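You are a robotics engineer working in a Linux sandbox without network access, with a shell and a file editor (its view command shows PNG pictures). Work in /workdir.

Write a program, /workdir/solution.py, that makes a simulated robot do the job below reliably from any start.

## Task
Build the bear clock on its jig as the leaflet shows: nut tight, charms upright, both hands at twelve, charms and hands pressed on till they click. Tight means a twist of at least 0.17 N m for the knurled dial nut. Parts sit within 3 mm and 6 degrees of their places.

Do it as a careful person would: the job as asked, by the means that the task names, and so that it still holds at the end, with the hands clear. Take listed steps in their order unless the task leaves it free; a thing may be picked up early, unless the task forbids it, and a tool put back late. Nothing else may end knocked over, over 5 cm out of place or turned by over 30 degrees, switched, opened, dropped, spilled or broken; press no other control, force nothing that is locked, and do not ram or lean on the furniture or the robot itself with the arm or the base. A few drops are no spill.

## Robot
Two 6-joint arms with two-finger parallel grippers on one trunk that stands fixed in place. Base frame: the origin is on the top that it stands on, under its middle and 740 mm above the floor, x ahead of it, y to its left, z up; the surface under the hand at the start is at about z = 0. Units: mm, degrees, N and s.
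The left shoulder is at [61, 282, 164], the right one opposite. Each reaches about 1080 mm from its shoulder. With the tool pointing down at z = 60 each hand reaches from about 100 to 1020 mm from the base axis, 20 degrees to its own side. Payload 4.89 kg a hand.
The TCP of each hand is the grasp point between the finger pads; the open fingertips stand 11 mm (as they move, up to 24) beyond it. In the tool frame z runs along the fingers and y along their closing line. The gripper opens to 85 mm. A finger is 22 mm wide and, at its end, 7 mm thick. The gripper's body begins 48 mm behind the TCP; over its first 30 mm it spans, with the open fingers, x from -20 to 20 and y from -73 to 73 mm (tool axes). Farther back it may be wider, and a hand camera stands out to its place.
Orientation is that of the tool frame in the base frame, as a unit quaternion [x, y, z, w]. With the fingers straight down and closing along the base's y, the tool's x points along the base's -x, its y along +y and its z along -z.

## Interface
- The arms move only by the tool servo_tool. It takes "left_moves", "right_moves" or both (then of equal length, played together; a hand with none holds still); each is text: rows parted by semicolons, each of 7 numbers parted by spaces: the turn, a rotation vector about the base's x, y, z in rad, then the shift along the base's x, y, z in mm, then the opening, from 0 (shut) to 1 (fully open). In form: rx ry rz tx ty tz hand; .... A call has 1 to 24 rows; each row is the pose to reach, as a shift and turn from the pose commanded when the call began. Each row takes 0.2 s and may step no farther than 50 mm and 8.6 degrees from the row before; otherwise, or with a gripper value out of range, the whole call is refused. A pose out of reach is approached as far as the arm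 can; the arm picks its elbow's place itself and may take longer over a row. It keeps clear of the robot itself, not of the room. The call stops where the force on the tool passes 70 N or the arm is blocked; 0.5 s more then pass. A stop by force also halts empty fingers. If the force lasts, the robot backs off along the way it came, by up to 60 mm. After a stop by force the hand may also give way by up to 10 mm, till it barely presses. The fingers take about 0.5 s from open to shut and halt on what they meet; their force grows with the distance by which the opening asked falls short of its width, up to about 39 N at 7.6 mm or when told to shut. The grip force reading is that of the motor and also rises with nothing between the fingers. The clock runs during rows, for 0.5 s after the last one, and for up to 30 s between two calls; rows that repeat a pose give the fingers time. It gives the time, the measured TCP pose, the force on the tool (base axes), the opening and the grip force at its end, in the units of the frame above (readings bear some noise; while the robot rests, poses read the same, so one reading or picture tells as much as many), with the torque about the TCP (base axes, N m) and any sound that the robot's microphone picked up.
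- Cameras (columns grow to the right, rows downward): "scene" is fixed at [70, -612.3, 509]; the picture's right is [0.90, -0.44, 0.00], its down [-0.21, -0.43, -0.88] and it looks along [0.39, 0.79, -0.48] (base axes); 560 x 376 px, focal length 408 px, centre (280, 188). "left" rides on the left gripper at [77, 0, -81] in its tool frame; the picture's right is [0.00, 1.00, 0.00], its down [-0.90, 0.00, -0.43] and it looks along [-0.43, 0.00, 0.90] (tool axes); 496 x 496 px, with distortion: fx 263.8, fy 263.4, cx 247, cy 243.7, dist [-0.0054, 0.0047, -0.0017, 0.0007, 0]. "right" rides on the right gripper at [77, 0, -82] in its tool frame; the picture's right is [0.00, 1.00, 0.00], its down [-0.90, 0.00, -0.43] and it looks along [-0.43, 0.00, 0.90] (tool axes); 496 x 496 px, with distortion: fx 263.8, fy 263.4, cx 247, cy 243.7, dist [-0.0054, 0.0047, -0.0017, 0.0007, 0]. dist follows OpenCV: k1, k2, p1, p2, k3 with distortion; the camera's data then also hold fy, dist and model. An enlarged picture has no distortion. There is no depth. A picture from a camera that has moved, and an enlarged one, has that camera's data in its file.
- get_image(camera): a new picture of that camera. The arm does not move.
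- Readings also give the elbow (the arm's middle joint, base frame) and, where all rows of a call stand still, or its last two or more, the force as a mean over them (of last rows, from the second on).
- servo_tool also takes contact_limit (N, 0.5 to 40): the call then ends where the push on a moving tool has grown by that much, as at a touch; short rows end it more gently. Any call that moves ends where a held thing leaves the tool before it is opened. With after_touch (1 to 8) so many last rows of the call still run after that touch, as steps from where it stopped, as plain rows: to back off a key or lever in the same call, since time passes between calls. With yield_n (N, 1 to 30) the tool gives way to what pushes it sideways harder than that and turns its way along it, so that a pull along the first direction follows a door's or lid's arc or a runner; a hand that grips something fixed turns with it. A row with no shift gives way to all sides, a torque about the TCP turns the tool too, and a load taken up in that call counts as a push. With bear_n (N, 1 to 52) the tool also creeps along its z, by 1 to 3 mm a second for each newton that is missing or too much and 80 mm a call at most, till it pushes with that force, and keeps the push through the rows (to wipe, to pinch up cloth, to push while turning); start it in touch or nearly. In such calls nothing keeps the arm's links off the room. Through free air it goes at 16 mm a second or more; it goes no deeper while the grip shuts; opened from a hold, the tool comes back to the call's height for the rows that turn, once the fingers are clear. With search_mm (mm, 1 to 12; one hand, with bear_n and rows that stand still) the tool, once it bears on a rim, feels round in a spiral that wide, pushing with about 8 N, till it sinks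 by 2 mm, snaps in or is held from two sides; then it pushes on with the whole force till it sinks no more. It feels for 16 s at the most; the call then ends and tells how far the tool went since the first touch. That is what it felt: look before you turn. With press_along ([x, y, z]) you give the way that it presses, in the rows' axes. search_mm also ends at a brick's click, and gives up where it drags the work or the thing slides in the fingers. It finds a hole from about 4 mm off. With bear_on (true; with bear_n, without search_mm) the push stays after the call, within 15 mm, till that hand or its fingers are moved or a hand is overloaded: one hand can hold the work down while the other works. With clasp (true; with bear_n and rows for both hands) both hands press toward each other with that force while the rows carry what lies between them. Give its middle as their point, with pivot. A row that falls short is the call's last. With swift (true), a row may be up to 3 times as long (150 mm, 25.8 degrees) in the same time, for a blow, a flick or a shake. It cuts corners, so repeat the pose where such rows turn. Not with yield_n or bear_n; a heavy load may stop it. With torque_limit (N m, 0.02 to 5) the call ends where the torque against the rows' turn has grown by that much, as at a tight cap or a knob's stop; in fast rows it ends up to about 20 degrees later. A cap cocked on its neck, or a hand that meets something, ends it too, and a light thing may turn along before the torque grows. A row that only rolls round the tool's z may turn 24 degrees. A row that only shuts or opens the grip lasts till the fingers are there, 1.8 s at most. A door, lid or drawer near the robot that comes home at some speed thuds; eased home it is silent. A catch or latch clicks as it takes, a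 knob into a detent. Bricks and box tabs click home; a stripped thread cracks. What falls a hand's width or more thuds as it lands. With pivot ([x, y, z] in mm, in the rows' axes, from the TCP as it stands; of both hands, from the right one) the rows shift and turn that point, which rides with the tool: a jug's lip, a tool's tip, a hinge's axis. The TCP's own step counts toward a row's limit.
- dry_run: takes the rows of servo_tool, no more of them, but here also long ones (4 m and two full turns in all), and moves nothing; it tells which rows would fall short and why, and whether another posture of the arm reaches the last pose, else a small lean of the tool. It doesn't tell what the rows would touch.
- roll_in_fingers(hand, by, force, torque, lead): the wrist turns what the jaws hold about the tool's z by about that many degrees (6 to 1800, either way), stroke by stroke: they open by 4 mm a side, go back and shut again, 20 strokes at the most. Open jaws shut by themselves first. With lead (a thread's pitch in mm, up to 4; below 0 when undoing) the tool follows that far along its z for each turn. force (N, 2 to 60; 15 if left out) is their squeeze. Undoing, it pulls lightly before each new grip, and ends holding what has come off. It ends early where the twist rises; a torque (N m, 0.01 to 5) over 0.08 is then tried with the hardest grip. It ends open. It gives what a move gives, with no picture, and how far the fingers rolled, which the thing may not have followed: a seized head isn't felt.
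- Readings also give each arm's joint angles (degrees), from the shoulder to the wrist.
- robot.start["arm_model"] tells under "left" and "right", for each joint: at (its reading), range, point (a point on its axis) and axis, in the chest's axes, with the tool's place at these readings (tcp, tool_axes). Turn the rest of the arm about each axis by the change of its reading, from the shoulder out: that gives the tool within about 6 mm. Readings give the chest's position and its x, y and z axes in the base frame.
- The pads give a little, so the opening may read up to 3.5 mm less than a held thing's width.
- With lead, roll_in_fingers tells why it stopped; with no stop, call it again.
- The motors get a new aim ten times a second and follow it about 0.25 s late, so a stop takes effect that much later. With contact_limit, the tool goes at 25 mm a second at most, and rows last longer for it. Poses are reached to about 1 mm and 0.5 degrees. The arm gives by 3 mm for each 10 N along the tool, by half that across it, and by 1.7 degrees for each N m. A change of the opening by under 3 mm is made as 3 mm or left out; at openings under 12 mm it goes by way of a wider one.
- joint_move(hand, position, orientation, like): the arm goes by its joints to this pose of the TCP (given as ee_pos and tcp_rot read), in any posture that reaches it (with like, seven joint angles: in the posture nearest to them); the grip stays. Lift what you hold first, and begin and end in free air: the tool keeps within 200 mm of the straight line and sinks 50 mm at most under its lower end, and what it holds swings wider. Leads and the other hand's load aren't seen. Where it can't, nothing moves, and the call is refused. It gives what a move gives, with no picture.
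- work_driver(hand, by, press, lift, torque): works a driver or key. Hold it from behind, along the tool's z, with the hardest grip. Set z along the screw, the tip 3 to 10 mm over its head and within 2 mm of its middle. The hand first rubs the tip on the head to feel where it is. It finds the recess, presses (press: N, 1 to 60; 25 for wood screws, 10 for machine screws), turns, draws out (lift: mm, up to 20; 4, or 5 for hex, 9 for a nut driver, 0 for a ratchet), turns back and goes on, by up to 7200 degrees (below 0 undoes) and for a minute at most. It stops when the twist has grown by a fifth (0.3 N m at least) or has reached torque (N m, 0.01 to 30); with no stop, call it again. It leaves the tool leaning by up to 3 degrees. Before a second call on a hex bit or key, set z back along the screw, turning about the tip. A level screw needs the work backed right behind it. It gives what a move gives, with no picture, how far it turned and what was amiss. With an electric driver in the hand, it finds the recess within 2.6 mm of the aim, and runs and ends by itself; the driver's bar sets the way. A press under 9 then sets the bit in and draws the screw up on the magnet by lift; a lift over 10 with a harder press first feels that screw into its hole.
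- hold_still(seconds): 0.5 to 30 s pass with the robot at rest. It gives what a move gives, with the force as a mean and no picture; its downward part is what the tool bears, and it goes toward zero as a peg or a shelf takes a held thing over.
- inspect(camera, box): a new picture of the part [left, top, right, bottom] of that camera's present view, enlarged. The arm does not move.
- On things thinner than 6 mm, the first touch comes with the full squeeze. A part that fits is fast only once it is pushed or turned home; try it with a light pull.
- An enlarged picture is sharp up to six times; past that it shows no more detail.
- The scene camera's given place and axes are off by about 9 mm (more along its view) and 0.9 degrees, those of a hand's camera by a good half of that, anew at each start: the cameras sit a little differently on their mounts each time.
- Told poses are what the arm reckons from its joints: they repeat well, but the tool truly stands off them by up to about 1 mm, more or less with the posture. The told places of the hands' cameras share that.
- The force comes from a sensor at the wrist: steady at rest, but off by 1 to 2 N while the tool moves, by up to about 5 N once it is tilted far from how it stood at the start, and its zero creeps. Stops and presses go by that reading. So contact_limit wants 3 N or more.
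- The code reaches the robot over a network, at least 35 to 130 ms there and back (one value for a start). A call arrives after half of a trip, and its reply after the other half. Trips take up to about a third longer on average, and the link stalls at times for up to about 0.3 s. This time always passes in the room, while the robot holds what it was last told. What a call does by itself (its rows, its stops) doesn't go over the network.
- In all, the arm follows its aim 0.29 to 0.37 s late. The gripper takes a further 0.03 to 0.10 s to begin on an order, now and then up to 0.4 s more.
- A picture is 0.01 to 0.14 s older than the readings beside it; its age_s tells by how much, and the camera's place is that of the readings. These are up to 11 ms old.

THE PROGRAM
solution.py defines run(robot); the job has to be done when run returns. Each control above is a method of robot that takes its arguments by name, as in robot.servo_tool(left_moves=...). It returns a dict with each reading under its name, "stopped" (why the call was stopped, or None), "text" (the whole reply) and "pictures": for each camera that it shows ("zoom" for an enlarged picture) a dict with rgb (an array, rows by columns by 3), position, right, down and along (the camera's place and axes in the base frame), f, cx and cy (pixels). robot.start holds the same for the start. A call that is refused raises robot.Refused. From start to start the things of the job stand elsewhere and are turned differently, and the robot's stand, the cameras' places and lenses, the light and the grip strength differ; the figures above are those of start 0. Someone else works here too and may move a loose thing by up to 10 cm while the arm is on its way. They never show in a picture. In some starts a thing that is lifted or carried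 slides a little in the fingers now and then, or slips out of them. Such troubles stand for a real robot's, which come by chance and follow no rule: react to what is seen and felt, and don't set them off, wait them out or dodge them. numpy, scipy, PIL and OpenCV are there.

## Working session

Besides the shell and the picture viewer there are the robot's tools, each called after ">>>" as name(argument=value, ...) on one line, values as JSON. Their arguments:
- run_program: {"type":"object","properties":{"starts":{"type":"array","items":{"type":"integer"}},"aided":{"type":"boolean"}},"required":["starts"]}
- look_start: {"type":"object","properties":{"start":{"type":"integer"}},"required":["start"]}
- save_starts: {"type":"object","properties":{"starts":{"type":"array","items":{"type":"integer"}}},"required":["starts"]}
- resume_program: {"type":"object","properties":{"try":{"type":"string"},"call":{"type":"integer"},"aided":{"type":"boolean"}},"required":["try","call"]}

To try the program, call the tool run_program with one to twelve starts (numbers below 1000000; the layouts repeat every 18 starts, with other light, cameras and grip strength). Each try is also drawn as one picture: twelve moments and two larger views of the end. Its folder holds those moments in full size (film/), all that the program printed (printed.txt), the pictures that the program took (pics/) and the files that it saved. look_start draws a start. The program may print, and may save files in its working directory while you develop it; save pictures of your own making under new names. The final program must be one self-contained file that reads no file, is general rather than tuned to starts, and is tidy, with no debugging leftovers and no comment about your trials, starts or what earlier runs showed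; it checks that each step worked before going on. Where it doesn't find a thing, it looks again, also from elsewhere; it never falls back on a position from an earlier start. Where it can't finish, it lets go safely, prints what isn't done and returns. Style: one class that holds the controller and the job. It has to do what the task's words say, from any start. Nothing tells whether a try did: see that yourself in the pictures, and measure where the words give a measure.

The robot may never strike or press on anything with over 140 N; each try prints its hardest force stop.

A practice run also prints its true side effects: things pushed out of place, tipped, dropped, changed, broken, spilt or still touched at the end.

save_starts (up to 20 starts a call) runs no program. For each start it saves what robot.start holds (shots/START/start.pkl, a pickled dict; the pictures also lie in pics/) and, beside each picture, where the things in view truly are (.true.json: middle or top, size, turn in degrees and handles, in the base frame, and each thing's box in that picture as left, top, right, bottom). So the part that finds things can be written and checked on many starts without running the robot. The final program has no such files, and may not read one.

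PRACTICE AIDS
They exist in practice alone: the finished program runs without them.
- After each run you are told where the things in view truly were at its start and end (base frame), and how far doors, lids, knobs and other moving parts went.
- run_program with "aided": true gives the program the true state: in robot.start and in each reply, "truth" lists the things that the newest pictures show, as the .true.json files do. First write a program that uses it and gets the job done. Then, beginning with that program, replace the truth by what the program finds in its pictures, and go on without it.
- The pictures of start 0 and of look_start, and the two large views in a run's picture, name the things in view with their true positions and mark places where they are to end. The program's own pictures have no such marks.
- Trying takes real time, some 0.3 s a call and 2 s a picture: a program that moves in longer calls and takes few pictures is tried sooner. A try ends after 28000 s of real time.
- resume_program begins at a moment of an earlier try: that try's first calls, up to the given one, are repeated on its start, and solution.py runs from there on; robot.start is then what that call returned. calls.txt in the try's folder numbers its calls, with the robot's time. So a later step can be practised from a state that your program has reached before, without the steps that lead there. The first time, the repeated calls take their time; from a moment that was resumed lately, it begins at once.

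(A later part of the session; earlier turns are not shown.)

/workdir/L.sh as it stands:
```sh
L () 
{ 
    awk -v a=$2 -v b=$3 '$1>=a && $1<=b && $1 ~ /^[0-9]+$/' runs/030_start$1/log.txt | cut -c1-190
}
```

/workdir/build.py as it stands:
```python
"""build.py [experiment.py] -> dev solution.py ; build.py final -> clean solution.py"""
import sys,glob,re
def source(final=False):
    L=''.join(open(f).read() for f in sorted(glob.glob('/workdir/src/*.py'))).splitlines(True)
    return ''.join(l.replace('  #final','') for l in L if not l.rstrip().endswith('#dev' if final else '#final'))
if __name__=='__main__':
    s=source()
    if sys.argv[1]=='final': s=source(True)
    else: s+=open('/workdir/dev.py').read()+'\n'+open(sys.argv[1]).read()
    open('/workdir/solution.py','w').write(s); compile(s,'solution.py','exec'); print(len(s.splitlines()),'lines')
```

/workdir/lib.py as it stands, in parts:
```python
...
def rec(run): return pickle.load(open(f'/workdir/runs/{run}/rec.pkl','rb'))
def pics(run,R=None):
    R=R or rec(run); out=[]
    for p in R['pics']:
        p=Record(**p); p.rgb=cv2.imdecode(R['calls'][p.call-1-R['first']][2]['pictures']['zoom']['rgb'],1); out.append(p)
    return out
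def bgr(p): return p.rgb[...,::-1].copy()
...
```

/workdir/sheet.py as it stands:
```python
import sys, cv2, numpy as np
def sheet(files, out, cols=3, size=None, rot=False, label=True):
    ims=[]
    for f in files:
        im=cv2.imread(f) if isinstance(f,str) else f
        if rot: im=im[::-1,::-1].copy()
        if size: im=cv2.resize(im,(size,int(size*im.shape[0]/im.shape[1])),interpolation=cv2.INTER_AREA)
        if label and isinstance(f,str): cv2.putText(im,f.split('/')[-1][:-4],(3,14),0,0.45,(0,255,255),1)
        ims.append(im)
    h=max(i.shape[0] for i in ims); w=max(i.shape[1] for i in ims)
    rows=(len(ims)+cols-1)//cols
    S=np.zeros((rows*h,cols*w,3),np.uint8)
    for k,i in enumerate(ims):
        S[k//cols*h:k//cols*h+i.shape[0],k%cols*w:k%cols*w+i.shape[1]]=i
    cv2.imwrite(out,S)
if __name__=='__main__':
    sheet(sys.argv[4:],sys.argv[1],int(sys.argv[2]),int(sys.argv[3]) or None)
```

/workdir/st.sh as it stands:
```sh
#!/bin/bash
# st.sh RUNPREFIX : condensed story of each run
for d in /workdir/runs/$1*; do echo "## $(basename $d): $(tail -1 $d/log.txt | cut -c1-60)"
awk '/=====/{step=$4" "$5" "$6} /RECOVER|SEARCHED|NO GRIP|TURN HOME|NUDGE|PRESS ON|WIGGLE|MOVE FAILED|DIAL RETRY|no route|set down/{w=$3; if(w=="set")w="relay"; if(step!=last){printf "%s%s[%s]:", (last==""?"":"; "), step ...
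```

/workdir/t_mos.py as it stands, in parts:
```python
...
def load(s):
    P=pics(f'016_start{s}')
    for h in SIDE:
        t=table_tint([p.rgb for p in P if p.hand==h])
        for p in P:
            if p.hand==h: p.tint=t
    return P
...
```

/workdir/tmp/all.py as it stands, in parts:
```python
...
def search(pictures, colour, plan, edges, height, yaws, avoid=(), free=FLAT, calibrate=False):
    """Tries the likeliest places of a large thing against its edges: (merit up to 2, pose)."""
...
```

```bash
cd /workdir; cat src/h_fit.py src/i_dial.py src/j_job.py
```

```text
    # ------------------------------------------------------------------------ fitting small parts

    def seat_of(self, kind, offset):
        return (self.jig if kind == "movement" else self.dial) @ offset

    def sight_seat(self, hand, kind, offset, hiding):
        """Measures a seat from where the hand is, by the jig or the dial; the part itself is at hiding."""
        seat = self.seat_of(kind, offset)
        picture = self.photograph(hand, seat[:3, 3], 340)
        for name, pose in [(kind, hiding)] + [(name, self.dial @ place) for name, place in self.mounted]:
            picture.robot[cv2.dilate(silhouette(picture, KINDS[name].layers, pose), np.ones((5, 5), np.uint8)) > 0] = 1
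        base, agreement, _ = fit_pose([picture], seat @ inverse(offset), printed(JIG_EDGES if kind == "movement" else DIAL_EDGES),
                                      [5, 4, 3, 2, 1.5, 1, 0.7], slack=[3, 3, 1, 0.1, 0.1, 3])
        self.note("base", agreement, _show(base))  #dev
        if agreement < 0.4:
            return seat
        if kind != "movement":
            self.dial = planar(*base[:2, 3], DIAL_TOP, yaw_of(base))
        return base @ offset

    def hold_over(self, hand, kind, offset, held):
        """Carries a part over its seat and measures both.

        Returns how the part is held, and the tool's pose with the part seated, which is None
        where the part sits too badly in the fingers.
        """
        above = shift(z=ENTRY[kind] + 24) @ self.seat_of(kind, offset) @ inverse(held)
        measured = self.measure_held(hand, kind, held) if self.travel(hand, above) and self.holding(hand) else None
        if measured is None:
            return held, None
        seat = self.sight_seat(hand, kind, offset, self.tool(hand) @ measured)
        if KINDS[kind].period == 1:
            measured = measured @ turn("z", yaw_of(inverse(self.tool(hand) @ measured) @ seat))
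        seated = seat @ inverse(measured)
        fits = tilt_of(seated @ DOWN) < (5 if kind == "nut" else 25) and self.can_seat(hand, kind, seated, self.width(hand), -1.5)
        return measured, seated if fits else None

    def bring(self, kind, offset):
        """Fetches a part to above its seat. Returns the hand, how the part is held and the tool's pose with it seated."""
        for _ in range(12):
            part, seat = self.locate(kind), self.seat_of(kind, offset)
            hand, grip, straight = self.approach(part, seat)
            if hand is None:
                self.note("NO GRIP", kind, _show(part.pose))  #dev
                self.nudge(part)
            if hand is None or not self.pick(hand, part, grip):
                self.recover(self.active, kind, part.pose[:3, 3])
                continue
            if kind == "movement":
                self.room["movement"] = []
            if straight:
                held, seated = self.hold_over(hand, kind, offset, inverse(grip.pose))
                if seated is not None:
                    return hand, held, seated
            else:
                held = self.measure_held(hand, kind, inverse(grip.pose))
            self.put_aside(hand, kind, inverse(grip.pose) if held is None else held, seat)
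        raise RuntimeError("the %s cannot be brought to its place" % kind)

    def put_aside(self, hand, kind, held, seat):
        if self.holding(hand):
            self.set_down(hand, kind, held, seat)
        else:
            self.recover(hand, kind, self.tool(hand)[:3, 3])

    def clicked(self):
        return self.heard.rfind("snap") > self.heard.rfind("pop")

    def push(self, hand, seated, force):
        """Pushes down toward a pose till the force is felt. Returns by how much the tool is short."""
        goal = shift(z=-3 - force / 3) @ seated
        self.slide(hand, goal, step=max(1.0, apart(self.tool(hand), goal)[0] / 21), contact_limit=force)
        self.note("pushed", force, (self.tool(hand) - seated)[:3, 3], self.heard.split(), self.state["stopped"] is None and self.state["text"][-330:])  #dev
        return self.tool(hand)[2, 3] - seated[2, 3]

    def insert(self, hand, kind, seated, feel):
        """Lowers the held part into its seat; with feel, it feels round for the way in. Returns by how much it is short."""
        force, above = 22 if kind in CLICKING else 7, shift(z=ENTRY[kind] + 3) @ seated
        self.slide(hand, above)
        self.settle(hand, above)
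        self.heard = ""
        short = self.push(hand, seated, force)
        if feel and short > 2.5 and not self.clicked() and self.holding(hand):
            self.follow(hand, [self.tool(hand)] * 2, bear_n=force, search_mm=3, press_along=[0, 0, -1])
            short = self.tool(hand)[2, 3] - seated[2, 3]
            self.note("SEARCHED", (self.tool(hand) - seated)[:3, 3], self.heard.split())  #dev
        if kind in CLICKING and short < 4.5 and not self.clicked():
            short = self.push(hand, seated, 32)
        return 0.0 if self.clicked() else short

    def place(self, kind, offset):
        """Brings a part into its seat and lets go. Returns the hand and how it held the part, None if it did not go in."""
        hand, held, seated = self.bring(kind, offset)
        for attempt in range(3):
            short = self.insert(hand, kind, seated, attempt > 0)
            upside_down = kind == "nut" and short < -3
            if short < 2.5 and not upside_down:
                self.let_go(hand, 6)
                self.slide(hand, shift(z=STANDOFF) @ self.tool(hand), step=12)
                return hand, held
            self.slide(hand, shift(z=ENTRY[kind] + 24) @ seated, step=10)
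            held, seated = (held @ NUT_FLIP, None) if upside_down else self.hold_over(hand, kind, offset, held)
            if seated is None:
                break
        self.put_aside(hand, kind, held, self.seat_of(kind, offset))
        return hand, None

    def inspect_seat(self, hand, kind, offset):
        """From above a seat: its pose and that of the part in it, which is None if none is seen."""
        model = KINDS[kind]
        seat = self.sight_seat(hand, kind, offset, self.seat_of(kind, offset))
        picture = self.photograph(hand, apply(seat, model.middle), model.length[1] + 30)
        best = None, 0.4
        for yaw in (0, -8, 8, -16, 16, -26, 26):
            if best[1] < 0.65:
                found = fit_part([picture], kind, seat @ turn("z", yaw), (0.15, 0.15, 2, 0.05, 0.05, 6))
                best = max(best, found, key=lambda one: one[1])
        self.note("seated", kind, best[1], best[0] is not None and _show(inverse(seat) @ best[0]))  #dev
        return seat, best[0]

    def turn_home(self, hand, pose, seat, held):
        """Takes a seated part again and turns it upright."""
        start = planar(*seat[:2, 3], pose[2, 3], yaw_of(pose)) @ inverse(held)
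        self.slide(hand, start @ shift(z=-STANDOFF))
        if self.close_on(hand, start, self.opening[hand] - 6):
            self.slide(hand, planar(*seat[:2, 3], pose[2, 3], yaw_of(seat)) @ inverse(held), rest=2)
            self.let_go(hand, 6)
            self.slide(hand, shift(z=STANDOFF) @ self.tool(hand), step=12)

    def press_on(self, hand, kind, seat):
        """Presses on the top of a part with the fingertips."""
        above, opening = self.tool(hand), self.opening[hand]
        touching = planar(*apply(seat, [0, 0, KINDS[kind].layers[0][2] + 0.5 + fingertip(0)]), yaw_of(above @ DOWN)) @ DOWN
        self.set_opening(hand, 6)
        self.slide(hand, shift(z=9) @ touching, rest=1)
        self.push(hand, touching, 38)
        self.slide(hand, above, step=12)
        self.set_opening(hand, opening)

    def retouch(self, hand, kind, offset, held):
        """Turns and presses a seated part till a picture shows that it sits right. Tells whether it does."""
        before, overshoot, presses = 0.0, 0.0, 0
        for attempt in range(9):
            seat, pose = self.inspect_seat(hand, kind, offset)
            if pose is None and not self.clicked():
                return False
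            error = np.eye(4) if pose is None else inverse(seat) @ pose
            wrong = wrap(yaw_of(error), KINDS[kind].period)
            if abs(wrong) > (3.5 if attempt < 4 else 5):
                self.note("TURN HOME")  #dev
                before, overshoot = wrong, overshoot + 3 if abs(wrong - before) < 2 else 1.0
                self.turn_home(hand, pose, seat @ turn("z", -np.sign(wrong) * overshoot), held)
            elif kind in CLICKING and not self.clicked() and (presses < 2 or error[2, 3] > 0.8):
                self.note("PRESS ON")  #dev
                presses += 1
                self.press_on(hand, kind, seat)
            else:
                return True
        return False

    def fit(self, kind, offset):
        """Mounts a part and returns the hand that did."""
        for _ in range(5):
            hand, held = self.place(kind, offset)
            if held is not None:
                if self.retouch(hand, kind, offset, held):
                    return hand
                if self.clicked():
                    break
                self.recover(hand, kind, self.seat_of(kind, offset)[:3, 3])
        raise RuntimeError("the %s does not sit right in its place" % kind)

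    # ------------------------------------------------------------------------ the dial

    def relocate_dial(self):
        """Looks at the dial afresh, first where it is thought to be."""
        hand = min(self.calibrated, key=lambda hand: self.awkwardness(hand, self.dial[:3, 3]) + 3 * (hand != self.active))
        pictures = self.look_round(hand, self.dial[:3, 3], 400, 480, (25, 25))
        pose, agreement, _ = fit_pose(pictures, self.dial, printed(DIAL_EDGES), [8, 5, 3, 2, 1])
        self.note("dial again", agreement, _show(pose))  #dev
        for slant in (None, 22, 35):
            if agreement < 0.55:
                pictures += self.overview(slant) if slant else []
                pose = self.find_dial(pictures)
                agreement = float(pose is not None)
        if pose is None:
            raise RuntimeError("the dial is nowhere to be seen")
        self.dial, self.room["dial"] = pose, dial_solids(pose)
        if self.block is None and (tilt_of(pose) > 5 or pose[2, 3] < 60):
            self.find_block(pictures + self.bench)

    def sight_spindle(self):
        """The dial's seat, from how the movement lies in its nest."""
        nest = self.jig @ shift(z=NEST_FLOOR)
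        pictures = self.look_round(self.main, apply(nest, [0, 0, 20]), 240, 170, (28, 28))
        pose, merit = fit_part(pictures, "movement", nest, (2, 2, 1, 0.02, 0.02, 2))
        self.note("spindle", merit, _show(inverse(nest) @ pose))  #dev
        if merit < 0.35:
            raise RuntimeError("the movement is no longer in its nest")
        return planar(*pose[:2, 3], DIAL_TOP, yaw_of(pose))

    def lifting_way(self, grip, tool):
        """Tool poses that take the gripped dial into the air."""
        if not grip.hinged:
            return [shift(z=rise) @ tool for rise in np.linspace(6, max(60, 150 - self.dial[2, 3]), 14)]
        ear = self.dial @ grip.ear
        upright = planar(*ear[:3, 3], yaw_of(ear))
        way = [between(ear, upright, min(1, index / 8)) for index in range(len(RAISING))]
        way = [shift(*upright[:3, :3] @ step[:3, 3]) @ pose @ inverse(ear) @ tool for pose, step in zip(way, RAISING)]
        return way + [shift(z=rise) @ way[-1] for rise in range(10, 91, 16)]

    def dial_grips(self, seat):
        """The hands and grips with which the dial can be taken and seated, the best first."""
        bodies, round_seat = self.obstacles(("clutter", "dial")), self.obstacles(("clutter", "dial", "jig", "spindle"))
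        for grip, hand in product(ear_grips(), sorted(self.calibrated, key=lambda hand: hand != self.main)):
            tool = shift(z=2.5 * grip.hinged) @ self.dial @ grip.pose
            steps = LAYING[::2] if grip.hinged else [shift(z=80)]
            if (self.reachable(hand, [tool, *self.lifting_way(grip, tool)[::3]], EAR_WIDTH, bodies)
                    and self.reachable(hand, [tool, tool @ shift(z=-STANDOFF)], 80, bodies)
                    and self.reachable(hand, [seat @ at_ear(grip, step) @ grip.pose for step in [*steps, np.eye(4)]], 70, round_seat)):
                self.note("dial grip", hand, grip.hinged, _show(grip.pose @ DOWN))  #dev
                yield hand, grip

    def take_dial(self, hand, grip):
        """From the stand-off, checks that the dial is still there and lifts it. Tells whether it is held."""
        picture = self.photograph(hand, self.dial[:3, 3], 900)
        pose, agreement, _ = fit_pose([picture], self.dial, printed(DIAL_EDGES), [4, 3, 2, 1], slack=[3, 3, 1, 0.3, 0.3, 3])
        self.note("dial standoff", agreement, _show(pose))  #dev
        if agreement < 0.4:
            return False
        self.dial = planar(*pose[:2, 3], 9, yaw_of(pose)) if pose[2, 3] < 11.5 and tilt_of(pose) < 1.5 else pose
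        if not self.close_on(hand, self.dial @ grip.pose, EAR_WIDTH):
            return False
        self.follow(hand, self.lifting_way(grip, self.tool(hand)))
        self.room["dial"] = []
        return self.holding(hand)

    def measure_dial(self, hand, held):
        """How the dial sits in the fingers; as it was thought to, if the picture does not tell."""
        picture = self.photograph(hand, apply(self.tool(hand), [40, 0, 0]), 900)
        tool = self.tool(hand)
        fits = [fit_pose([picture], tool @ turn("y", droop) @ turn("z", yaw) @ held, printed(DIAL_EDGES), [6, 4, 3, 2, 1, 0.7])
                for droop, yaw in [*product((0, -6, 6), (0, -4, 4)), *product((-12, 12, -19, 19), [0])]]
        pose, agreement, _ = max(fits, key=lambda found: found[1])
        self.note("dial held", agreement, _show(pose), _show(inverse(tool @ held) @ pose))  #dev
        return inverse(tool) @ pose if agreement > 0.4 else held

    def carry_dial(self, hand, grip, seat):
        """Carries the lifted dial to above the spindle. Returns how it is held, or None if it does not get there."""
        if grip.hinged:
            way = [seat @ at_ear(grip, step) @ grip.pose for step in LAYING]
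            self.carry(hand, apply(inverse(grip.pose) @ at_ear(grip, turn("y", -88)), DIAL_POINTS), 8)
            there = self.travel(hand, way[0], pace=0.5) and not self.slide(hand, way[1], step=12) and not self.follow(hand, way[2:])
            held = inverse(grip.pose) @ at_ear(grip, turn("y", -28))
        else:
            held = self.measure_dial(hand, inverse(grip.pose))
            self.carry(hand, apply(held, DIAL_POINTS), 6)
            there = self.travel(hand, shift(z=70) @ seat @ inverse(held), pace=0.5)
        return held if there and self.holding(hand) else None

    def lower_dial(self, hand, grip, seat, held):
        """Threads the dial over the spindle and on to the boss, measuring it on the way. Tells whether it is down."""
        def tool_at(height):
            return seat @ at_ear(grip, shift(-0.0013 * height ** 2 * grip.hinged, 0, height)) @ inverse(level)

        def swung(height):
            return level @ at_ear(grip, turn("y", -grip.hinged * height / 3.8))

        top = 92 if grip.hinged else 48
        for heights in ([top], [top], np.arange(top, 20, -3), np.arange(20, -1, -2)):
            held = self.measure_dial(hand, held)
            swing = np.degrees(np.arcsin((self.tool(hand) @ held @ grip.ear)[2, 0])) * grip.hinged
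            level = held @ at_ear(grip, turn("y", swing))
            if not self.holding(hand) or apart(self.tool(hand), tool_at(heights[0]))[0] > (45 if heights[0] == top else 12):
                return False
            self.slide(hand, tool_at(heights[0]), step=6, rest=1)
            self.follow(hand, [tool_at(height) for height in [*heights, heights[-1]]], contact_limit=8)
            held = swung(heights[-1])
        for radius in (1.0, 2.0, 3.0, None):
            proud = (self.tool(hand) @ self.measure_dial(hand, held))[2, 3] - DIAL_TOP
            if radius is None or not 2.5 < proud < 10:
                return proud < 2.5
            self.note("WIGGLE", radius)  #dev
            self.follow(hand, [seat @ planar(x, y, 0, radius * (-1) ** (step // 3)) @ inverse(level)
                               for step, (x, y) in enumerate(ring(radius, 18))] + [tool_at(0)] * 2)

    def seat_dial(self, hand, grip, seat):
        """Puts the lifted dial on the movement and lets go."""
        held = self.carry_dial(hand, grip, seat)
        above = self.tool(hand)
        for _ in range(3 * (held is not None)):
            if self.lower_dial(hand, grip, seat, held) or not self.holding(hand):
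                break
            self.note("DIAL RETRY")  #dev
            self.slide(hand, above, step=6)
        else:
            self.lower_till_borne(hand)
        self.dial = seat if held is not None else planar(*(above @ inverse(grip.pose))[:2, 3], 30, 0)
        self.let_go(hand, 16)
        self.slide(hand, self.tool(hand) @ shift(z=-STANDOFF - 10), step=10)

    def mount_dial(self):
        origin, seat = self.dial[:3, 3], self.sight_spindle()
        for _ in range(9):
            self.relocate_dial()
            distance, angle = apart(self.dial, seat)
            if distance < 3 and angle < 4:
                self.dial = planar(*self.dial[:2, 3], DIAL_TOP, yaw_of(self.dial))
                self.gather_hints(self.look_round(self.main, [*origin[:2], 20], 420, 520, (25,)))
                return
            for hand, grip in self.dial_grips(seat):
                self.set_opening(hand, 80)
                if self.travel(hand, self.dial @ grip.pose @ shift(z=-STANDOFF)):
                    if self.take_dial(hand, grip):
                        self.seat_dial(hand, grip, seat)
                    break
        raise RuntimeError("the dial does not go on to the movement")

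    # ------------------------------------------------------------------------ the job

    def mount_movement(self):
        self.fit("movement", shift(z=NEST_FLOOR))
        del self.hints["movement"]
        self.room["movement"] = []
        self.room["spindle"] = [column(self.jig, 6, 0, NEST_FLOOR + 53), solid(self.jig, 28, 28, 0, NEST_FLOOR + 16)]

    def mount_nut(self):
        """Sets the nut on the thread and runs it down till it is tight on the dial."""
        hand = self.fit("nut", shift(z=THREAD))
        yaw, proud, tight = yaw_of(self.tool(hand) @ DOWN), THREAD, False
        for _ in range(10):
            tool = planar(*self.dial[:2, 3], DIAL_TOP + max(3.5, proud + 2.2) + fingertip(25), yaw) @ DOWN
            self.set_opening(hand, 38)
            self.slide(hand, tool, step=8, contact_limit=8)
            self.settle(hand, tool)
            reply = self.command("roll_in_fingers", hand=hand, by=-360 if tight else 720, force=15, torque=NUT_TORQUE, lead=1 - 2 * tight)
            self.note("rolled", self.tool(hand)[:3, 3], reply.get("fingers rolled"), reply["stopped"])  #dev
            self.opening[hand] = self.width(hand)
            tight, proud = "torque asked" in str(reply["stopped"]) and not tight, proud - 2
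            if tight:
                self.slide(hand, shift(z=STANDOFF) @ tool, step=12)
                _, pose = self.inspect_seat(hand, "nut", np.eye(4))
                proud = THREAD if pose is None else pose[2, 3] - DIAL_TOP
                if proud < 2:
                    self.mounted.append(("nut", np.eye(4)))
                    self.room["mounted"] = [column(self.dial, 12.5, 0, 10)]
                    del self.hints["nut"]
                    return
        raise RuntimeError("the nut does not come tight")

    def mount_part(self, kind, offset):
        self.fit(kind, offset)
        self.mounted.append((kind, offset))
        pose, (outline, _, top) = self.dial @ offset, KINDS[kind].layers[0]
        self.room["mounted"].append(column(pose, np.linalg.norm(outline, axis=1).max(), 0, top))

    def steps(self):
        yield "movement", self.mount_movement
        yield "dial", self.mount_dial
        yield "nut", self.mount_nut
        for first, kind in enumerate(("bear", "heart", "star")):
            for hour in range(first, 12, 3):
                yield "%s at %d" % (kind, hour or 12), partial(self.mount_part, kind, shift(*hour_mark(hour), -7.5))
        yield "hour hand", partial(self.mount_part, "hour hand", shift(z=11.7))
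        yield "minute hand", partial(self.mount_part, "minute hand", shift(z=21.5))

    def clear_away(self):
        """Lets go of whatever a hand still holds, and takes the hands away from the work."""
        hand = self.active
        if self.holding(hand):
            self.lower_till_borne(hand)
            self.let_go(hand)
            self.retreat(hand)
        self.park(hand)

    def build(self):
        """Does the job step by step and prints how it went."""
        steps = list(self.steps())
        if self.done: steps = steps[len(self.done):]  #dev
        try:
            if self.jig is None: self.survey()  #dev
            self.survey()  #final
            while steps:
                self.snap(steps[0][0]); self.tag = steps[0][0]  #dev
                steps[0][1]()
                self.done.append(steps[0][0])  #dev
                steps.pop(0)
            print("The clock is built.")
        except (RuntimeError, self.robot.Refused) as trouble:
            print("Stopped, as %s. Not done: %s." % (trouble, ", ".join(name for name, _ in steps)))
        try:
            self.clear_away()
        except (RuntimeError, self.robot.Refused) as trouble:
            print("The hand stays where it is, as %s." % trouble)


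def run(robot):
    ClockBuilder(robot).build()
```

```bash
cd /workdir; ./st.sh 030 | cut -c1-420; cat lib.py | head -120
```

```text
## 030_start56:  739 1253.1 seated minute hand 0.86 (-0.0 -0.1 0.0 yaw 0.2 t
bear at 12[212]: relay; heart at 1[394]: relay relay; star at 2[561]: relay
## 030_start58:  799 1468.5 RECOVER star [179.66 341.23   1.46] None
bear at 6[266]: relay; heart at 1[363]: relay relay; heart at 10[493]: relay; star at 2[546]: RECOVER relay; star at 5[614]: RECOVER RECOVER RECOVER RECOVER RECOVER RECOVER RECOVER RECOVER RECOVER RECOVER RECOVER RECOVER
## 030_start61:  984 1812.5 RECOVER heart [115.57 522.37   0.  ] None
bear at 3[244]: MOVE RECOVER RECOVER relay; bear at 6[342]: MOVE RECOVER MOVE RECOVER relay; bear at 9[465]: MOVE RECOVER MOVE RECOVER MOVE RECOVER MOVE RECOVER relay; heart at 1[636]: RECOVER relay relay; heart at 7[761]: relay; heart at 10[808]: RECOVER RECOVER RECOVER RECOVER RECOVER RECOVER RECOVER RECOVER RECOVER RECOVER RECOVER RECOVER
## 030_start62:  167  290.9 dial [0.0, 0.0, 0.0] (0.0 0.0 0.0 yaw 0.0 tilt 0
movement  [90]: SEARCHED
## 030_start63:  748 1254.9 seated minute hand 0.75 (0.1 0.0 -0.0 yaw -0.0 t
bear at 9[346]: relay; heart at 7[464]: relay; star at 5[602]: SEARCHED; star at 8[644]: SEARCHED
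## 030_start64:  693 1143.8 seated minute hand 0.88 (-0.2 0.0 -0.5 yaw -0.2 
movement  [90]: SEARCHED; bear at 6[304]: relay; heart at 4[423]: relay
## 030_start65:  717 1194.7 seated minute hand 0.79 (-0.2 -0.1 -0.3 yaw -3.1
movement  [90]: SEARCHED; minute hand [664]: RECOVER SEARCHED PRESS
## 030_start67:  734 1317.0 seated minute hand 0.86 (0.1 -0.1 0.2 yaw 0.0 ti
bear at 6[287]: relay; heart at 1[373]: relay MOVE TURN TURN TURN PRESS; heart at 4[463]: relay; hour hand [700]: SEARCHED
## 030_start68:  720 1244.4 seated minute hand 0.81 (0.2 0.0 -0.5 yaw -0.3 t
movement  [87]: SEARCHED; heart at 7[472]: SEARCHED PRESS
## 030_start69:  864 1586.7 RECOVER minute hand [447.55  96.99   8.39] None
movement  [95]: SEARCHED SEARCHED; heart at 10[441]: relay; star at 11[594]: PRESS; hour hand [603]: MOVE; minute hand [647]: MOVE RECOVER NO NUDGE RECOVER NO NUDGE RECOVER NO NUDGE RECOVER NO NUDGE RECOVER NO NUDGE RECOVER NO NUDGE RECOVER NO NUDGE RECOVER NO NUDGE RECOVER NO NUDGE RECOVER NO NUDGE RECOVER NO NUDGE RECOVER
## 030_start70:  739 1263.6 seated minute hand 0.89 (0.1 0.1 -0.0 yaw -0.2 t
bear at 3[258]: SEARCHED; heart at 1[384]: relay; star at 2[525]: relay
## 030_start71:  679 1365.9 RECOVER heart [188.93 335.01   2.22] None
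movement  [91]: SEARCHED; heart at 1[394]: relay; heart at 4[434]: NO NUDGE RECOVER NO NUDGE RECOVER RECOVER NO NUDGE RECOVER NO NUDGE RECOVER NO NUDGE RECOVER NO NUDGE RECOVER NO NUDGE RECOVER NO NUDGE RECOVER NO NUDGE RECOVER NO NUDGE RECOVER NO NUDGE RECOVER
"offline access: from lib import * gives the program's names and loaders"
import sys,pickle,glob,json,time,os
sys.path.insert(0,'/workdir')
import build
exec(compile(build.source()+open('/workdir/dev.py').read(),'/workdir/tmp/all.py','exec'))
open('/workdir/tmp/all.py','w').write(build.source()+open('/workdir/dev.py').read())
from sheet import sheet
from scipy.optimize import least_squares
show=_show
def rec(run): return pickle.load(open(f'/workdir/runs/{run}/rec.pkl','rb'))
def pics(run,R=None):
    R=R or rec(run); out=[]
    for p in R['pics']:
        p=Record(**p); p.rgb=cv2.imdecode(R['calls'][p.call-1-R['first']][2]['pictures']['zoom']['rgb'],1); out.append(p)
    return out
def bgr(p): return p.rgb[...,::-1].copy()
class Fake:
    class Refused(Exception): pass
    def __init__(s,start): s.start=start; s.n=0
def offline(start):
    b=ClockBuilder(Fake(start)); b.note=lambda *a:print(*a); return b
def truth(s):
    T={}
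    for f in glob.glob(f'/workdir/shots/{s%18}/pics/*.true.json'):
        for t in json.load(open(f))['things']: T[(t['name'],tuple(t['centre']))]=t
    return list(T.values())
def develop(run,tints=None):
    R=rec(run); P=pics(run,R)
    tints={h:table_tint([R['start']['pictures'][h]['rgb']]+[p.rgb for p in P if p.hand==h][:8]) for h in SIDE}
    for p in P:
        if not hasattr(p,'joints'): p.joints={p.hand:joints_for(p.hand,p.tool)[0],OTHER[p.hand]:PARKED}
        p.colours=colours(p.rgb,getattr(p,'tint',tints[p.hand])); p.smooth=cv2.GaussianBlur(p.rgb.astype(np.float32),(0,0),0.8); p.robot=robot_mask(p); p.fields={}
    return P
def overlay(p,pts,im=None,col=(0,255,0)):
    im=bgr(p) if im is None else im
    for u in project(p,pts):
        if abs(u).max()<3000: cv2.circle(im,(int(round(u[0])),int(round(u[1]))),1,col,-1)
    return im
def bycall(run):
    return {p.call:p for p in develop(run)}
def drawfit(p,kind,T,im=None,col=(0,255,0)):
    m=KINDS[kind]; return overlay(p,apply(T,np.vstack([contour_edges(p,s,T)[:,:3] for s in [m]+m.details]+[m.front[:,:3]])),im,col)
```

```bash
cd /workdir; grep -n "=====" runs/030_start58/log.txt | tail -2; awk '/=====.*star at (8|11)/{f=1} f' runs/030_start58/log.txt | tail -90 | head -48 | cut -c1-200
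```

```text
184: 534  982.8 ===== star at 2
206: 603 1094.8 ===== star at 5
```

```bash
cd /workdir; . ./L.sh; L 58 534 670; echo; L 61 236 300
```

```text
 534  982.8 seated heart 0.85 (0.1 0.1 0.1 yaw 0.1 tilt 0.0)
 534  982.8 ===== star at 2
 542 1000.8 examined star [171.96 341.86  11.  ] 2 0.61 ('(179.6 341.3 1.2 yaw 40.5 tilt 31.1)', np.float64(-0.2))
 542 1000.8 grip right False cost 18.12 dir 146 pitch -30.0 own 7.9
 546 1011.4 standoff 0.0 (179.6 341.3 1.4 yaw 40.5 tilt 31.1) [0. 0. 0.]
 546 1011.4 RECOVER star [179.57 341.34   1.43] None
 558 1028.9 examined star [258.72 212.56  10.51] 2 0.76 ('(259.5 205.4 1.9 yaw 0.6 tilt 27.9)', np.float64(-0.2))
 558 1028.9 grip right False cost 10.92 dir 72 pitch -10.0 own 1.75
 562 1035.1 standoff 0.79 (259.5 205.9 2.1 yaw 0.5 tilt 27.9) [0.07 0.5  0.  ]
 564 1038.1 down [0.01 0.68 0.26] False
 565 1039.5 shut 29.2 29.14
 568 1042.0 held 0.82 0.82 [0.99 0.49 0.26] [ 0.    0.   -0.14]
 569 1045.5 set down [540.   -19.31   0.  ] short 0 lean -10.0 drop 0.0
 579 1058.9 examined star [542.13 -20.21  10.06] 2 0.74 ('(540.3 -18.3 -0.6 yaw 78.3 tilt 0.0)', np.float64(-0.6))
 579 1058.9 grip right True cost -18.33 dir -72 pitch 0.0 own 0.9
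 583 1066.5 standoff 0.69 (540.6 -18.4 0.0 yaw 78.4 tilt 0.0) [ 0.27 -0.13  0.  ]
 585 1069.5 down [ 0.15 -0.39  0.1 ] False
 586 1070.8 shut 29.2 29.14
 591 1080.3 held 0.88 0.88 [-0.58 -0.51  1.06] [-0.    0.   -0.15]
 592 1080.3 base 0.9 (304.9 360.5 71.8 yaw -86.8 tilt 0.0)
 598 1090.9 pushed 22 [-0.81 -0.04 -0.87] ['snap'] False
 602 1094.8 base 0.9 (304.9 360.5 71.8 yaw -86.7 tilt 0.0)
 603 1094.8 seated star 0.74 (-0.2 -0.0 0.3 yaw -0.3 tilt 0.0)
 603 1094.8 ===== star at 5
 609 1103.5 examined star [175.04 344.65  10.46] 2 0.7 ('(179.7 341.3 1.1 yaw 40.5 tilt 31.7)', np.float64(-0.3))
 609 1103.5 grip right False cost 17.5 dir 146 pitch -30.0 own 7.0
 614 1118.0 standoff 0.0 (179.7 341.3 1.5 yaw 40.5 tilt 31.7) [0. 0. 0.]
 614 1118.0 RECOVER star [179.72 341.33   1.46] None
 626 1135.7 examined star [171.51 341.83  11.58] 2 0.67 ('(179.9 341.3 1.2 yaw 40.4 tilt 32.0)', np.float64(-0.3))
 626 1135.7 grip right False cost 17.5 dir 146 pitch -30.0 own 7.0
 631 1149.6 standoff 0.0 (179.9 341.3 1.5 yaw 40.4 tilt 32.0) [0. 0. 0.]
 631 1149.6 RECOVER star [179.87 341.29   1.47] None
 643 1167.3 examined star [171.73 341.82  11.86] 2 0.7 ('(179.7 340.9 1.7 yaw 40.6 tilt 31.6)', np.float64(0.3))
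 643 1167.3 grip right False cost 17.5 dir 146 pitch -30.0 own 7.0
 647 1179.6 standoff 0.0 (179.7 340.9 1.5 yaw 40.6 tilt 31.6) [0. 0. 0.]
 647 1179.6 RECOVER star [179.71 340.94   1.45] None
 659 1197.3 examined star [175.32 345.02  10.13] 2 0.71 ('(179.6 341.1 1.6 yaw 40.5 tilt 31.8)', np.float64(0.1))
 659 1197.3 grip right False cost 17.5 dir 146 pitch -30.0 own 7.0
 664 1211.7 standoff 0.0 (179.6 341.1 1.5 yaw 40.5 tilt 31.8) [0. 0. 0.]
 664 1211.7 RECOVER star [179.62 341.08   1.46] None

 241  529.6 examined bear [179.48 459.55  26.73] 2 0.76 ('(178.3 462.5 7.6 yaw -85.4 tilt 0.0)', np.float64(0.1))
 241  529.6 grip right False cost 21.07 dir -132 pitch -20.0 own 8.05
 244  542.9 MOVE FAILED right None 11.84 3.09 nt angles: [67.4, 56.4, 0.0, 47.1, 109.1, 70.7, -71.2]
 244  542.9 grip right False cost 21.09 dir -126 pitch -20.0 own 8.05
 244  542.9 grip right False cost 21.11 dir -120 pitch -20.0 own 8.05
 244  542.9 grip right False cost 21.13 dir -114 pitch -20.0 own 8.05
 244  542.9 grip right False cost 21.15 dir -108 pitch -20.0 own 8.05
 244  542.9 grip right False cost 21.21 dir 48 pitch 40.0 own 8.05
 249  552.7 standoff 0.82 (178.5 462.0 7.5 yaw -85.6 tilt 0.0) [ 0.23 -0.49  0.  ]
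 251  554.6 down [11.75 -9.02 17.7 ] False
 252  555.7 RECOVER bear [178.3  462.51   7.5 ] None
 264  573.2 examined bear [179.2  460.21  25.33] 2 0.75 ('(178.3 462.4 7.4 yaw -85.5 tilt 0.0)', np.float64(-0.1))
 264  573.2 grip right False cost 21.15 dir -108 pitch -20.0 own 8.05
 269  587.8 standoff 0.84 (178.2 463.8 7.5 yaw -85.3 tilt 0.0) [-0.09  1.35  0.  ]
 271  589.8 down [ 8.81 -2.32 22.75] False
 272  590.9 RECOVER bear [178.29 462.41   7.5 ] None
 284  609.7 examined bear [180.44 402.5   25.71] 2 0.79 ('(179.0 406.2 8.1 yaw -97.0 tilt 0.0)', np.float64(0.6))
 284  609.7 grip right False cost 10.73 dir -90 pitch -10.0 own 1.75
 288  616.2 standoff 0.88 (177.9 407.6 7.5 yaw -96.9 tilt 0.0) [-1.15  1.41  0.  ]
 290  619.1 down [-0.33 -0.04  0.3 ] False
 291  620.7 shut 32.5 32.07
 294  623.2 held 1.0 1.0 [ 0.35 -0.83 -0.14] [-0.   0.   0.1]
 295  628.3 set down [380.   250.06   0.  ] short 0 lean -10.0 drop 0.0
```

```bash
cd /workdir; export OMP_NUM_THREADS=1; cat v.py; python3 v.py 030_start58 609 614; grep -A8 "MOVE FAILED" runs/030_start61/log.txt | head -14 | cut -c1-250; cat t_hard.py | head -60
```

```text
"v.py run call... : sheet of the program's pictures"
from lib import *
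P={p.call:p for p in pics(sys.argv[1])}
ims=[bgr(P[int(c)]) for c in sys.argv[2:]]
sheet(ims,'tmp/a.png',min(len(ims),4),360)
 244  542.9 MOVE FAILED right None 11.84 3.09 nt angles: [67.4, 56.4, 0.0, 47.1, 109.1, 70.7, -71.2]
right_elbow: [190.0, -90.9, 398.9]
right hand out of reach, approached as far as the arm can: row 11 (row 11: the arm would meet the robot's body; short by 12.0 mm and 3.0 degrees)
right joints allow a turn about the tool's z of: [240.0, -100.0]
chest position: [-0.0, -0.0, 164.0]
chest axes: [[1.0, 0.0, 0.0], [0.0, 1.0, 0.0], [0.0, 0.0, 1.0]]
 244  542.9 grip right False cost 21.09 dir -126 pitch -20.0 own 8.05
 244  542.9 grip right False cost 21.11 dir -120 pitch -20.0 own 8.05
 244  542.9 grip right False cost 21.13 dir -114 pitch -20.0 own 8.05
--
 342  713.7 MOVE FAILED right None 7.95 1.24 joint angles: [67.2, 56.1, 0.0, 48.6, 110.7, 70.7, -72.9]
right_elbow: [190.2, -92.0, 400.9]
right hand out of reach, approached as far as the arm can: row 11 (row 11: the arm would meet the robot's body; short by 8.0 mm and 1.0 degrees)
right joints allow a turn about the tool's z of: [0.0, -100.0]
from lib import *
from collections import Counter
def restore(run,call):
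    R=rec(run); b=offline(R['start']); st=pickle.load(open(f'runs/{run}/state_{call}.pkl','rb')); st.pop('where',0); vars(b).update(st)
    b.state=[c[2] for c in R['calls'][:call-R['first']] if 'left_ee_pos' in c[2]][-1]; b.room['mast']=MAST; b.bench=pickle.load(open(f'runs/{run}/bench.pkl','rb')); return b
def exam(run,b,kind,call):
    P=[p for p in develop(run) if p.call<=call][-2:]; views=[]
    for p in P:
        s=sorted(b.sightings(p,kind),key=lambda s:np.linalg.norm(s.place-p.target)); views+=[(p,s[0].outline)] if s else []
    pose,m=b.recognise(kind,P,views,P[-1].target); g=b.floating(kind,pose)
    return Record(kind=kind,pose=shift(z=-g*(g<2.5))@pose,pictures=P,relayed=False)
if __name__=='__main__':
  if not os.path.exists('tmp/hard.pkl'):
    C=[]
    for run,st,kind,call in (('024_start7',398,'bear',442),('024_start17',510,'heart',539),('024_start5',526,'star',532)):
        b=restore(run,st); p=exam(run,b,kind,call); p.pictures=[]; C.append((run,st,p))
    pickle.dump(C,open('tmp/hard.pkl','wb'))
  for run,st,part in pickle.load(open('tmp/hard.pkl','rb')):
    b=restore(run,st); print(run,part.kind,show(part.pose),part.pose[:3,2].round(2)); m=KINDS[part.kind]
    for ign in (['clutter'],['clutter','dial','mounted']):
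      bodies=b.obstacles(ign)
      for roll,off in ((0,0),(0,6),(15,0),(15,6),(30,0),(30,6)):
        res=Counter()
        for sr,so in {(roll,off),(-roll,off),(roll,-off),(-roll,-off)}:
          G=[g for g in m.grips if (part.pose@g.pose)[2,2]<-.3]
          for w in {round(g.width) for g in G}:
            H=[g for g in G if round(g.width)==w]; tip=shift(z=fingertip(w)-4)
            T=np.array([part.pose@g.pose@tip@turn('x',sr)@shift(so)@inverse(tip) for g in H])
            ok=np.minimum(*(b.gripper_gaps(T,w+e,bodies) for e in (0,PLAY)))>.9
            res['free']+=ok.sum()
            for h in SIDE:
              if ok.any():
                c=np.min([b.clearance(h,joints_for(h,T[ok]@shift(z=-d)),bodies,w+PLAY,NO_LOAD) for d in (0,40)],0)>.7
                res[h]+=c.sum()
                if c.any(): res[h+' lean']=min(res[h+' lean'] or 99,int(np.degrees(np.arccos(-T[ok][c][:,2,2].min())))+1)
        print('  ',len(ign),roll,off,{k:int(v) for k,v in res.items()})
```

View /workdir/tmp/a.png

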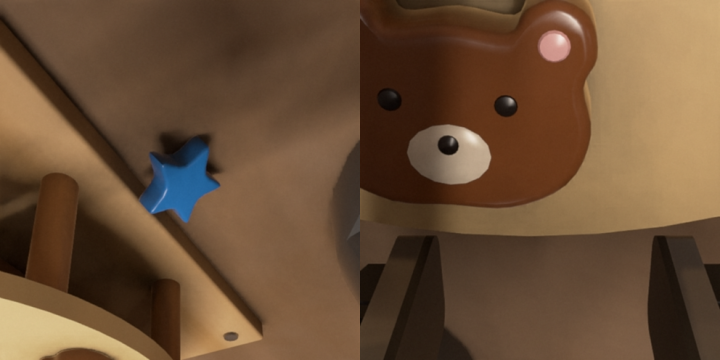

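```bash
cd /workdir; . ./L.sh; L 61 795 850 | head -16; echo; L 71 425 520 | head -40
```

```text
 797 1529.9 base 0.95 (254.1 710.2 71.7 yaw -89.0 tilt 0.0)
 798 1529.9 seated heart 0.94 (-0.0 0.0 0.1 yaw 1.7 tilt 0.0)
 798 1529.9 ===== heart at 10
 804 1540.0 examined heart [110.98 524.57  11.32] 2 0.78 ('(115.7 522.0 0.9 yaw 62.8 tilt 0.0)', np.float64(0.9))
 804 1540.0 grip left False cost 15.72 dir -42 pitch 40.0 own 0.0
 808 1545.4 standoff 0.32 (116.2 522.4 -0.0 yaw 68.5 tilt 0.0) [ 0.55  0.41 -0.  ]
 808 1545.4 RECOVER heart [115.69 521.98   0.  ] None
 820 1562.1 examined heart [112.22 522.17  11.21] 2 0.79 ('(115.5 522.3 0.9 yaw 63.1 tilt 0.0)', np.float64(0.9))
 820 1562.1 grip left False cost 15.8 dir -42 pitch 40.0 own 0.0
 824 1569.3 standoff 0.34 (116.1 522.4 -0.0 yaw 68.8 tilt 0.0) [ 0.6   0.12 -0.  ]
 824 1569.3 RECOVER heart [115.47 522.27   0.  ] None
 836 1586.1 examined heart [112.27 521.85  10.92] 2 0.81 ('(115.6 522.2 0.8 yaw 63.0 tilt 0.0)', np.float64(0.8))
 836 1586.1 grip left False cost 15.8 dir -42 pitch 40.0 own 0.0
 840 1593.2 standoff 0.36 (116.3 522.3 -0.0 yaw 68.4 tilt 0.0) [ 0.76  0.12 -0.  ]
 840 1593.2 RECOVER heart [115.57 522.19   0.  ] None

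 425  768.6 base 0.99 (303.4 361.1 71.8 yaw -88.7 tilt 0.0)
 426  768.6 seated heart 0.83 (0.0 -0.1 0.2 yaw -0.9 tilt 0.0)
 426  768.6 ===== heart at 4
 434  787.1 examined heart [181.16 336.86  10.47] 2 0.74 ('(188.9 335.1 1.4 yaw 32.4 tilt 30.1)', np.float64(-0.4))
 434  787.1 NO GRIP heart (188.9 335.1 1.8 yaw 32.4 tilt 30.1)
 434  787.1 NUDGE left (171.7 354.6 34.0 yaw -120.0 tilt 68.0) [  0. -50.   0.]
 442  814.5 RECOVER heart [188.86 335.15   1.83] None
 456  839.5 examined heart [180.82 336.34  10.66] 2 0.82 ('(188.8 334.8 1.9 yaw 32.6 tilt 30.4)', np.float64(-0.3))
 456  839.5 NO GRIP heart (188.8 334.8 2.2 yaw 32.6 tilt 30.4)
 456  839.5 NUDGE left (171.6 354.3 34.3 yaw -120.0 tilt 68.0) [  0. -50.   0.]
 464  866.5 RECOVER heart [188.82 334.82   2.19] None
 478  891.6 examined heart [179.5  337.52  11.38] 2 0.84 ('(188.2 334.2 2.7 yaw 32.4 tilt 30.3)', np.float64(0.3))
 478  891.6 grip right False cost 18.61 dir 156 pitch -30.0 own 8.05
 483  903.9 standoff 0.0 (188.2 334.2 2.4 yaw 32.4 tilt 30.3) [0. 0. 0.]
 483  903.9 RECOVER heart [188.21 334.24   2.38] None
 495  921.7 examined heart [179.68 337.72  10.79] 2 0.84 ('(188.1 334.3 2.2 yaw 32.8 tilt 29.3)', np.float64(0.4))
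 495  921.7 NO GRIP heart (188.1 334.3 1.8 yaw 32.8 tilt 29.3)
 495  921.7 NUDGE left (171.0 354.0 33.8 yaw -120.0 tilt 68.0) [  0. -50.   0.]
 503  949.4 RECOVER heart [188.07 334.34   1.81] None
 517  975.2 examined heart [180.93 336.51  10.23] 2 0.82 ('(188.9 335.0 1.9 yaw 32.6 tilt 30.6)', np.float64(-0.4))
 517  975.2 NO GRIP heart (188.9 335.0 2.3 yaw 32.6 tilt 30.6)
 517  975.2 NUDGE left (171.7 354.5 34.4 yaw -120.0 tilt 68.0) [  0. -50.   0.]
```

```bash
cd /workdir; export OMP_NUM_THREADS=1; python3 - <<'E'
from lib import *
P={p.call:p for p in pics('030_start61')}; Q={p.call:p for p in pics('030_start71')}
print([c for c in P if 798<c<812],[c for c in Q if 426<c<460])
sheet([bgr(P[c]) for c in P if 798<c<810]+[bgr(Q[c]) for c in Q if 426<c<436],'tmp/a.png',3,360)
E
awk '$1>=435 && $1<=443' runs/030_start71/calls.txt | cut -c1-200; python3 - <<'E'
import pickle
R=pickle.load(open('/workdir/runs/030_start71/rec.pkl','rb'))
for i in range(434,443):
    n,a,r=R['calls'][i-R['first']]
    print(i+1,n,{k:v for k,v in a.items() if 'moves' not in k},r.get('left_ee_pos'),r.get('left_ft_force'),r.get('stopped'))
E
```

```text
[801, 804, 808, 811] [431, 434, 445, 448, 453, 456]
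435 795.8 s servo_tool
436 801.2 s servo_tool
437 803.7 s servo_tool
438 809.0 s servo_tool
439 810.3 s servo_tool
440 812.0 s servo_tool
441 813.2 s servo_tool
442 814.5 s servo_tool
443 817.0 s servo_tool
435 servo_tool {} [-74.0, 254.6, 637.6] [0.7, 0.6, -0.3] None
436 servo_tool {} [-74.0, 254.5, 637.6] [0.8, 0.6, -0.1] None
437 servo_tool {} [-74.0, 254.5, 637.6] [0.7, 0.8, -0.3] None
438 servo_tool {} [167.1, 248.7, 77.4] [-1.0, 2.2, 1.4] None
439 servo_tool {} [152.7, 322.7, 48.7] [-1.6, 2.4, 1.3] None
440 servo_tool {'contact_limit': 5} [159.3, 333.0, 43.9] [-1.6, 1.5, 1.2] None
441 servo_tool {} [140.8, 301.5, 59.0] [-1.3, 2.1, 1.2] None
442 servo_tool {} [140.7, 301.5, 59.0] [-1.3, 2.3, 0.7] None
443 servo_tool {} [211.0, 183.1, 227.2] [-0.8, 0.4, 0.3] None
```

View /workdir/tmp/a.png

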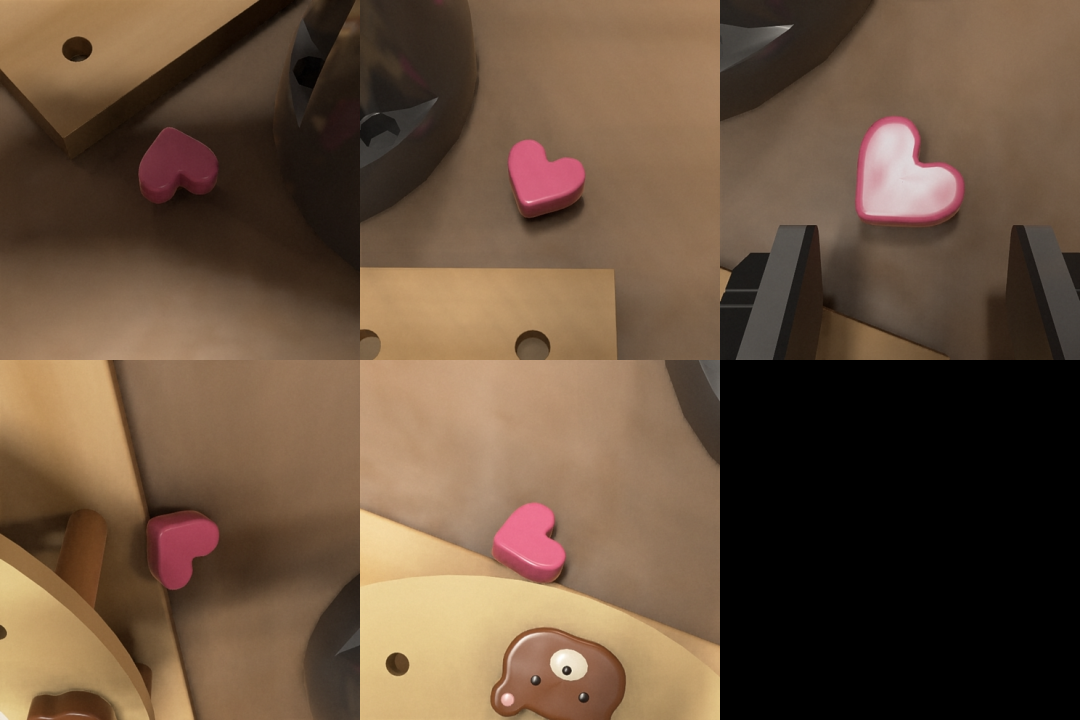

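```bash
cd /workdir; export OMP_NUM_THREADS=1; cat t_hard3.py | head -40; python3 - <<'E'
import pickle,glob,re
from collections import Counter
for d in sorted(glob.glob('/workdir/runs/030_start*')):
    R=pickle.load(open(d+'/rec.pkl','rb'))
    for i,(n,a,r) in enumerate(R['calls']):
        t=r.get('text','') if isinstance(r,dict) else ''
        m=re.search(r'(left|right) hand out of reach[^\n]*',t)
        if m:
            h=m.group(1); s=re.findall(r'row \d+: ([^;]*); short by ([\d.]+) mm and ([\d.]+)',m.group(0))
            if s and float(s[-1][1])>3: print(d[-2:],i+1+R['first'],h,[round(x) for x in r[h+'_joint angles']],[round(x) for x in r[h+'_ee_pos']],s[-1])
E
```

```text
from t_hard import *
C=pickle.load(open('tmp/hard.pkl','rb'))
def lying(b,kind,x,y,yaw,tilt,az):
    T=shift(x,y)@turn('z',az)@turn('x',tilt)@turn('z',yaw-az)@shift(*-KINDS[kind].middle); T=shift(z=40)@T
    return Record(kind=kind,pose=shift(z=-apply(T,KINDS[kind].hull)[:,2].min())@T,pictures=[],relayed=False)
def report(b,part,extra=''):
    t=time.time(); N=[]; b.note=lambda *a:N.append(a)
    got=[c for _,c in zip(range(2),b.grip_choices(part,b.dial@shift(86,0,-7.5)))]
    print(part.kind,show(part.pose),extra,'%.1fs'%(time.time()-t),[(h,s,g.pitch,round(apart(g.pose,g.approach)[1]),round(float(n[4]),1)) for (h,g,s),n in zip(got,N)])
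if __name__=='__main__':
  for run,st,part in C: report(restore(run,st),part)
  b=restore('024_start6',158); b.room['spindle']=[]; print(show(b.jig),b.calibrated)
  for x,y,yaw in ((89,581,-19),(141,509,-149),(193,404,-73)):
    for tilt,az in ((0,0),(31,0),(31,120),(31,240)): report(b,lying(b,'bear',x,y,yaw,tilt,az),az)
def nrep(b,part):
    t=time.time(); got=[c for _,c in zip(range(3),b.nudges(part))]
    print('   nudge %.1fs'%(time.time()-t),[(h,show(s[1]@DOWN),(s[2]-s[1])[:2,3].round()) for h,s in got])
61 244 right [67, 56, 0, 47, 109, 71, -71] [192, 453, 91] ("the arm would meet the robot's body", '12.0', '3.0')
61 250 right [62, 56, 0, 59, 124, 51, 102] [197, 450, 59] ("the arm would meet the robot's body", '4.0', '0.0')
61 251 right [62, 56, 0, 59, 124, 51, 102] [197, 450, 58] ("the arm would meet the robot's body", '4.0', '0.0')
61 270 right [68, 66, 0, 30, 93, 70, -99] [187, 463, 64] ("the arm would meet the robot's body", '5.0', '0.0')
61 342 right [67, 56, 0, 49, 111, 71, -73] [194, 451, 85] ("the arm would meet the robot's body", '8.0', '1.0')
61 348 right [68, 69, 0, 24, 88, 71, -105] [184, 464, 58] ("the arm would meet the robot's body", '5.0', '0.0')
61 376 right [68, 58, 0, 46, 109, 71, -73] [192, 460, 84] ("the arm would meet the robot's body", '6.0', '0.0')
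61 465 right [68, 58, 0, 46, 109, 71, -73] [192, 458, 85] ("the arm would meet the robot's body", '6.0', '1.0')
61 497 right [68, 57, 0, 46, 108, 71, -74] [192, 456, 88] ("the arm would meet the robot's body", '10.0', '0.0')
61 528 right [67, 57, 0, 47, 109, 71, -74] [194, 455, 80] ("the arm would meet the robot's body", '5.0', '0.0')
61 548 right [67, 56, 0, 48, 111, 70, -68] [194, 454, 84] ("the arm would meet the robot's body", '7.0', '6.0')
61 555 right [62, 56, 0, 60, 125, 51, 104] [197, 452, 58] ("the arm would meet the robot's body", '4.0', '0.0')
68 208 left [4, -27, 0, 144, 117, 89, 175] [305, 262, 121] ('joint 6 at its end (1 is at the shoulder)', '6.0', '8.0')
71 440 left [64, 8, 0, 153, 106, 140, -29] [159, 333, 44] ("the arm would meet the robot's body", '7.0', '0.0')
71 462 left [64, 8, 0, 153, 106, 140, -29] [159, 333, 44] ("the arm would meet the robot's body", '6.0', '0.0')
71 501 left [64, 8, 0, 153, 106, 140, -29] [159, 333, 43] ("the arm would meet the robot's body", '4.0', '0.0')
71 523 left [64, 8, 0, 153, 106, 140, -29] [160, 334, 44] ("the arm would meet the robot's body", '6.0', '0.0')
71 545 left [64, 8, 0, 153, 106, 140, -29] [159, 333, 44] ("the arm would meet the robot's body", '5.0', '0.0')
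71 567 left [64, 8, 0, 153, 106, 140, -29] [159, 333, 44] ("the arm would meet the robot's body", '5.0', '0.0')
71 589 left [64, 8, 0, 152, 106, 140, -28] [159, 333, 44] ("the arm would meet the robot's body", '4.0', '0.0')
71 611 left [64, 8, 0, 153, 106, 140, -29] [160, 334, 44] ("the arm would meet the robot's body", '4.0', '0.0')
71 633 left [64, 8, 0, 153, 106, 140, -29] [160, 334, 44] ("the arm would meet the robot's body", '4.0', '0.0')
71 655 left [64, 8, 0, 153, 106, 140, -29] [159, 333, 44] ("the arm would meet the robot's body", '4.0', '0.0')
71 677 left [64, 8, 0, 153, 106, 140, -29] [160, 334, 44] ("the arm would meet the robot's body", '4.0', '0.0')
```

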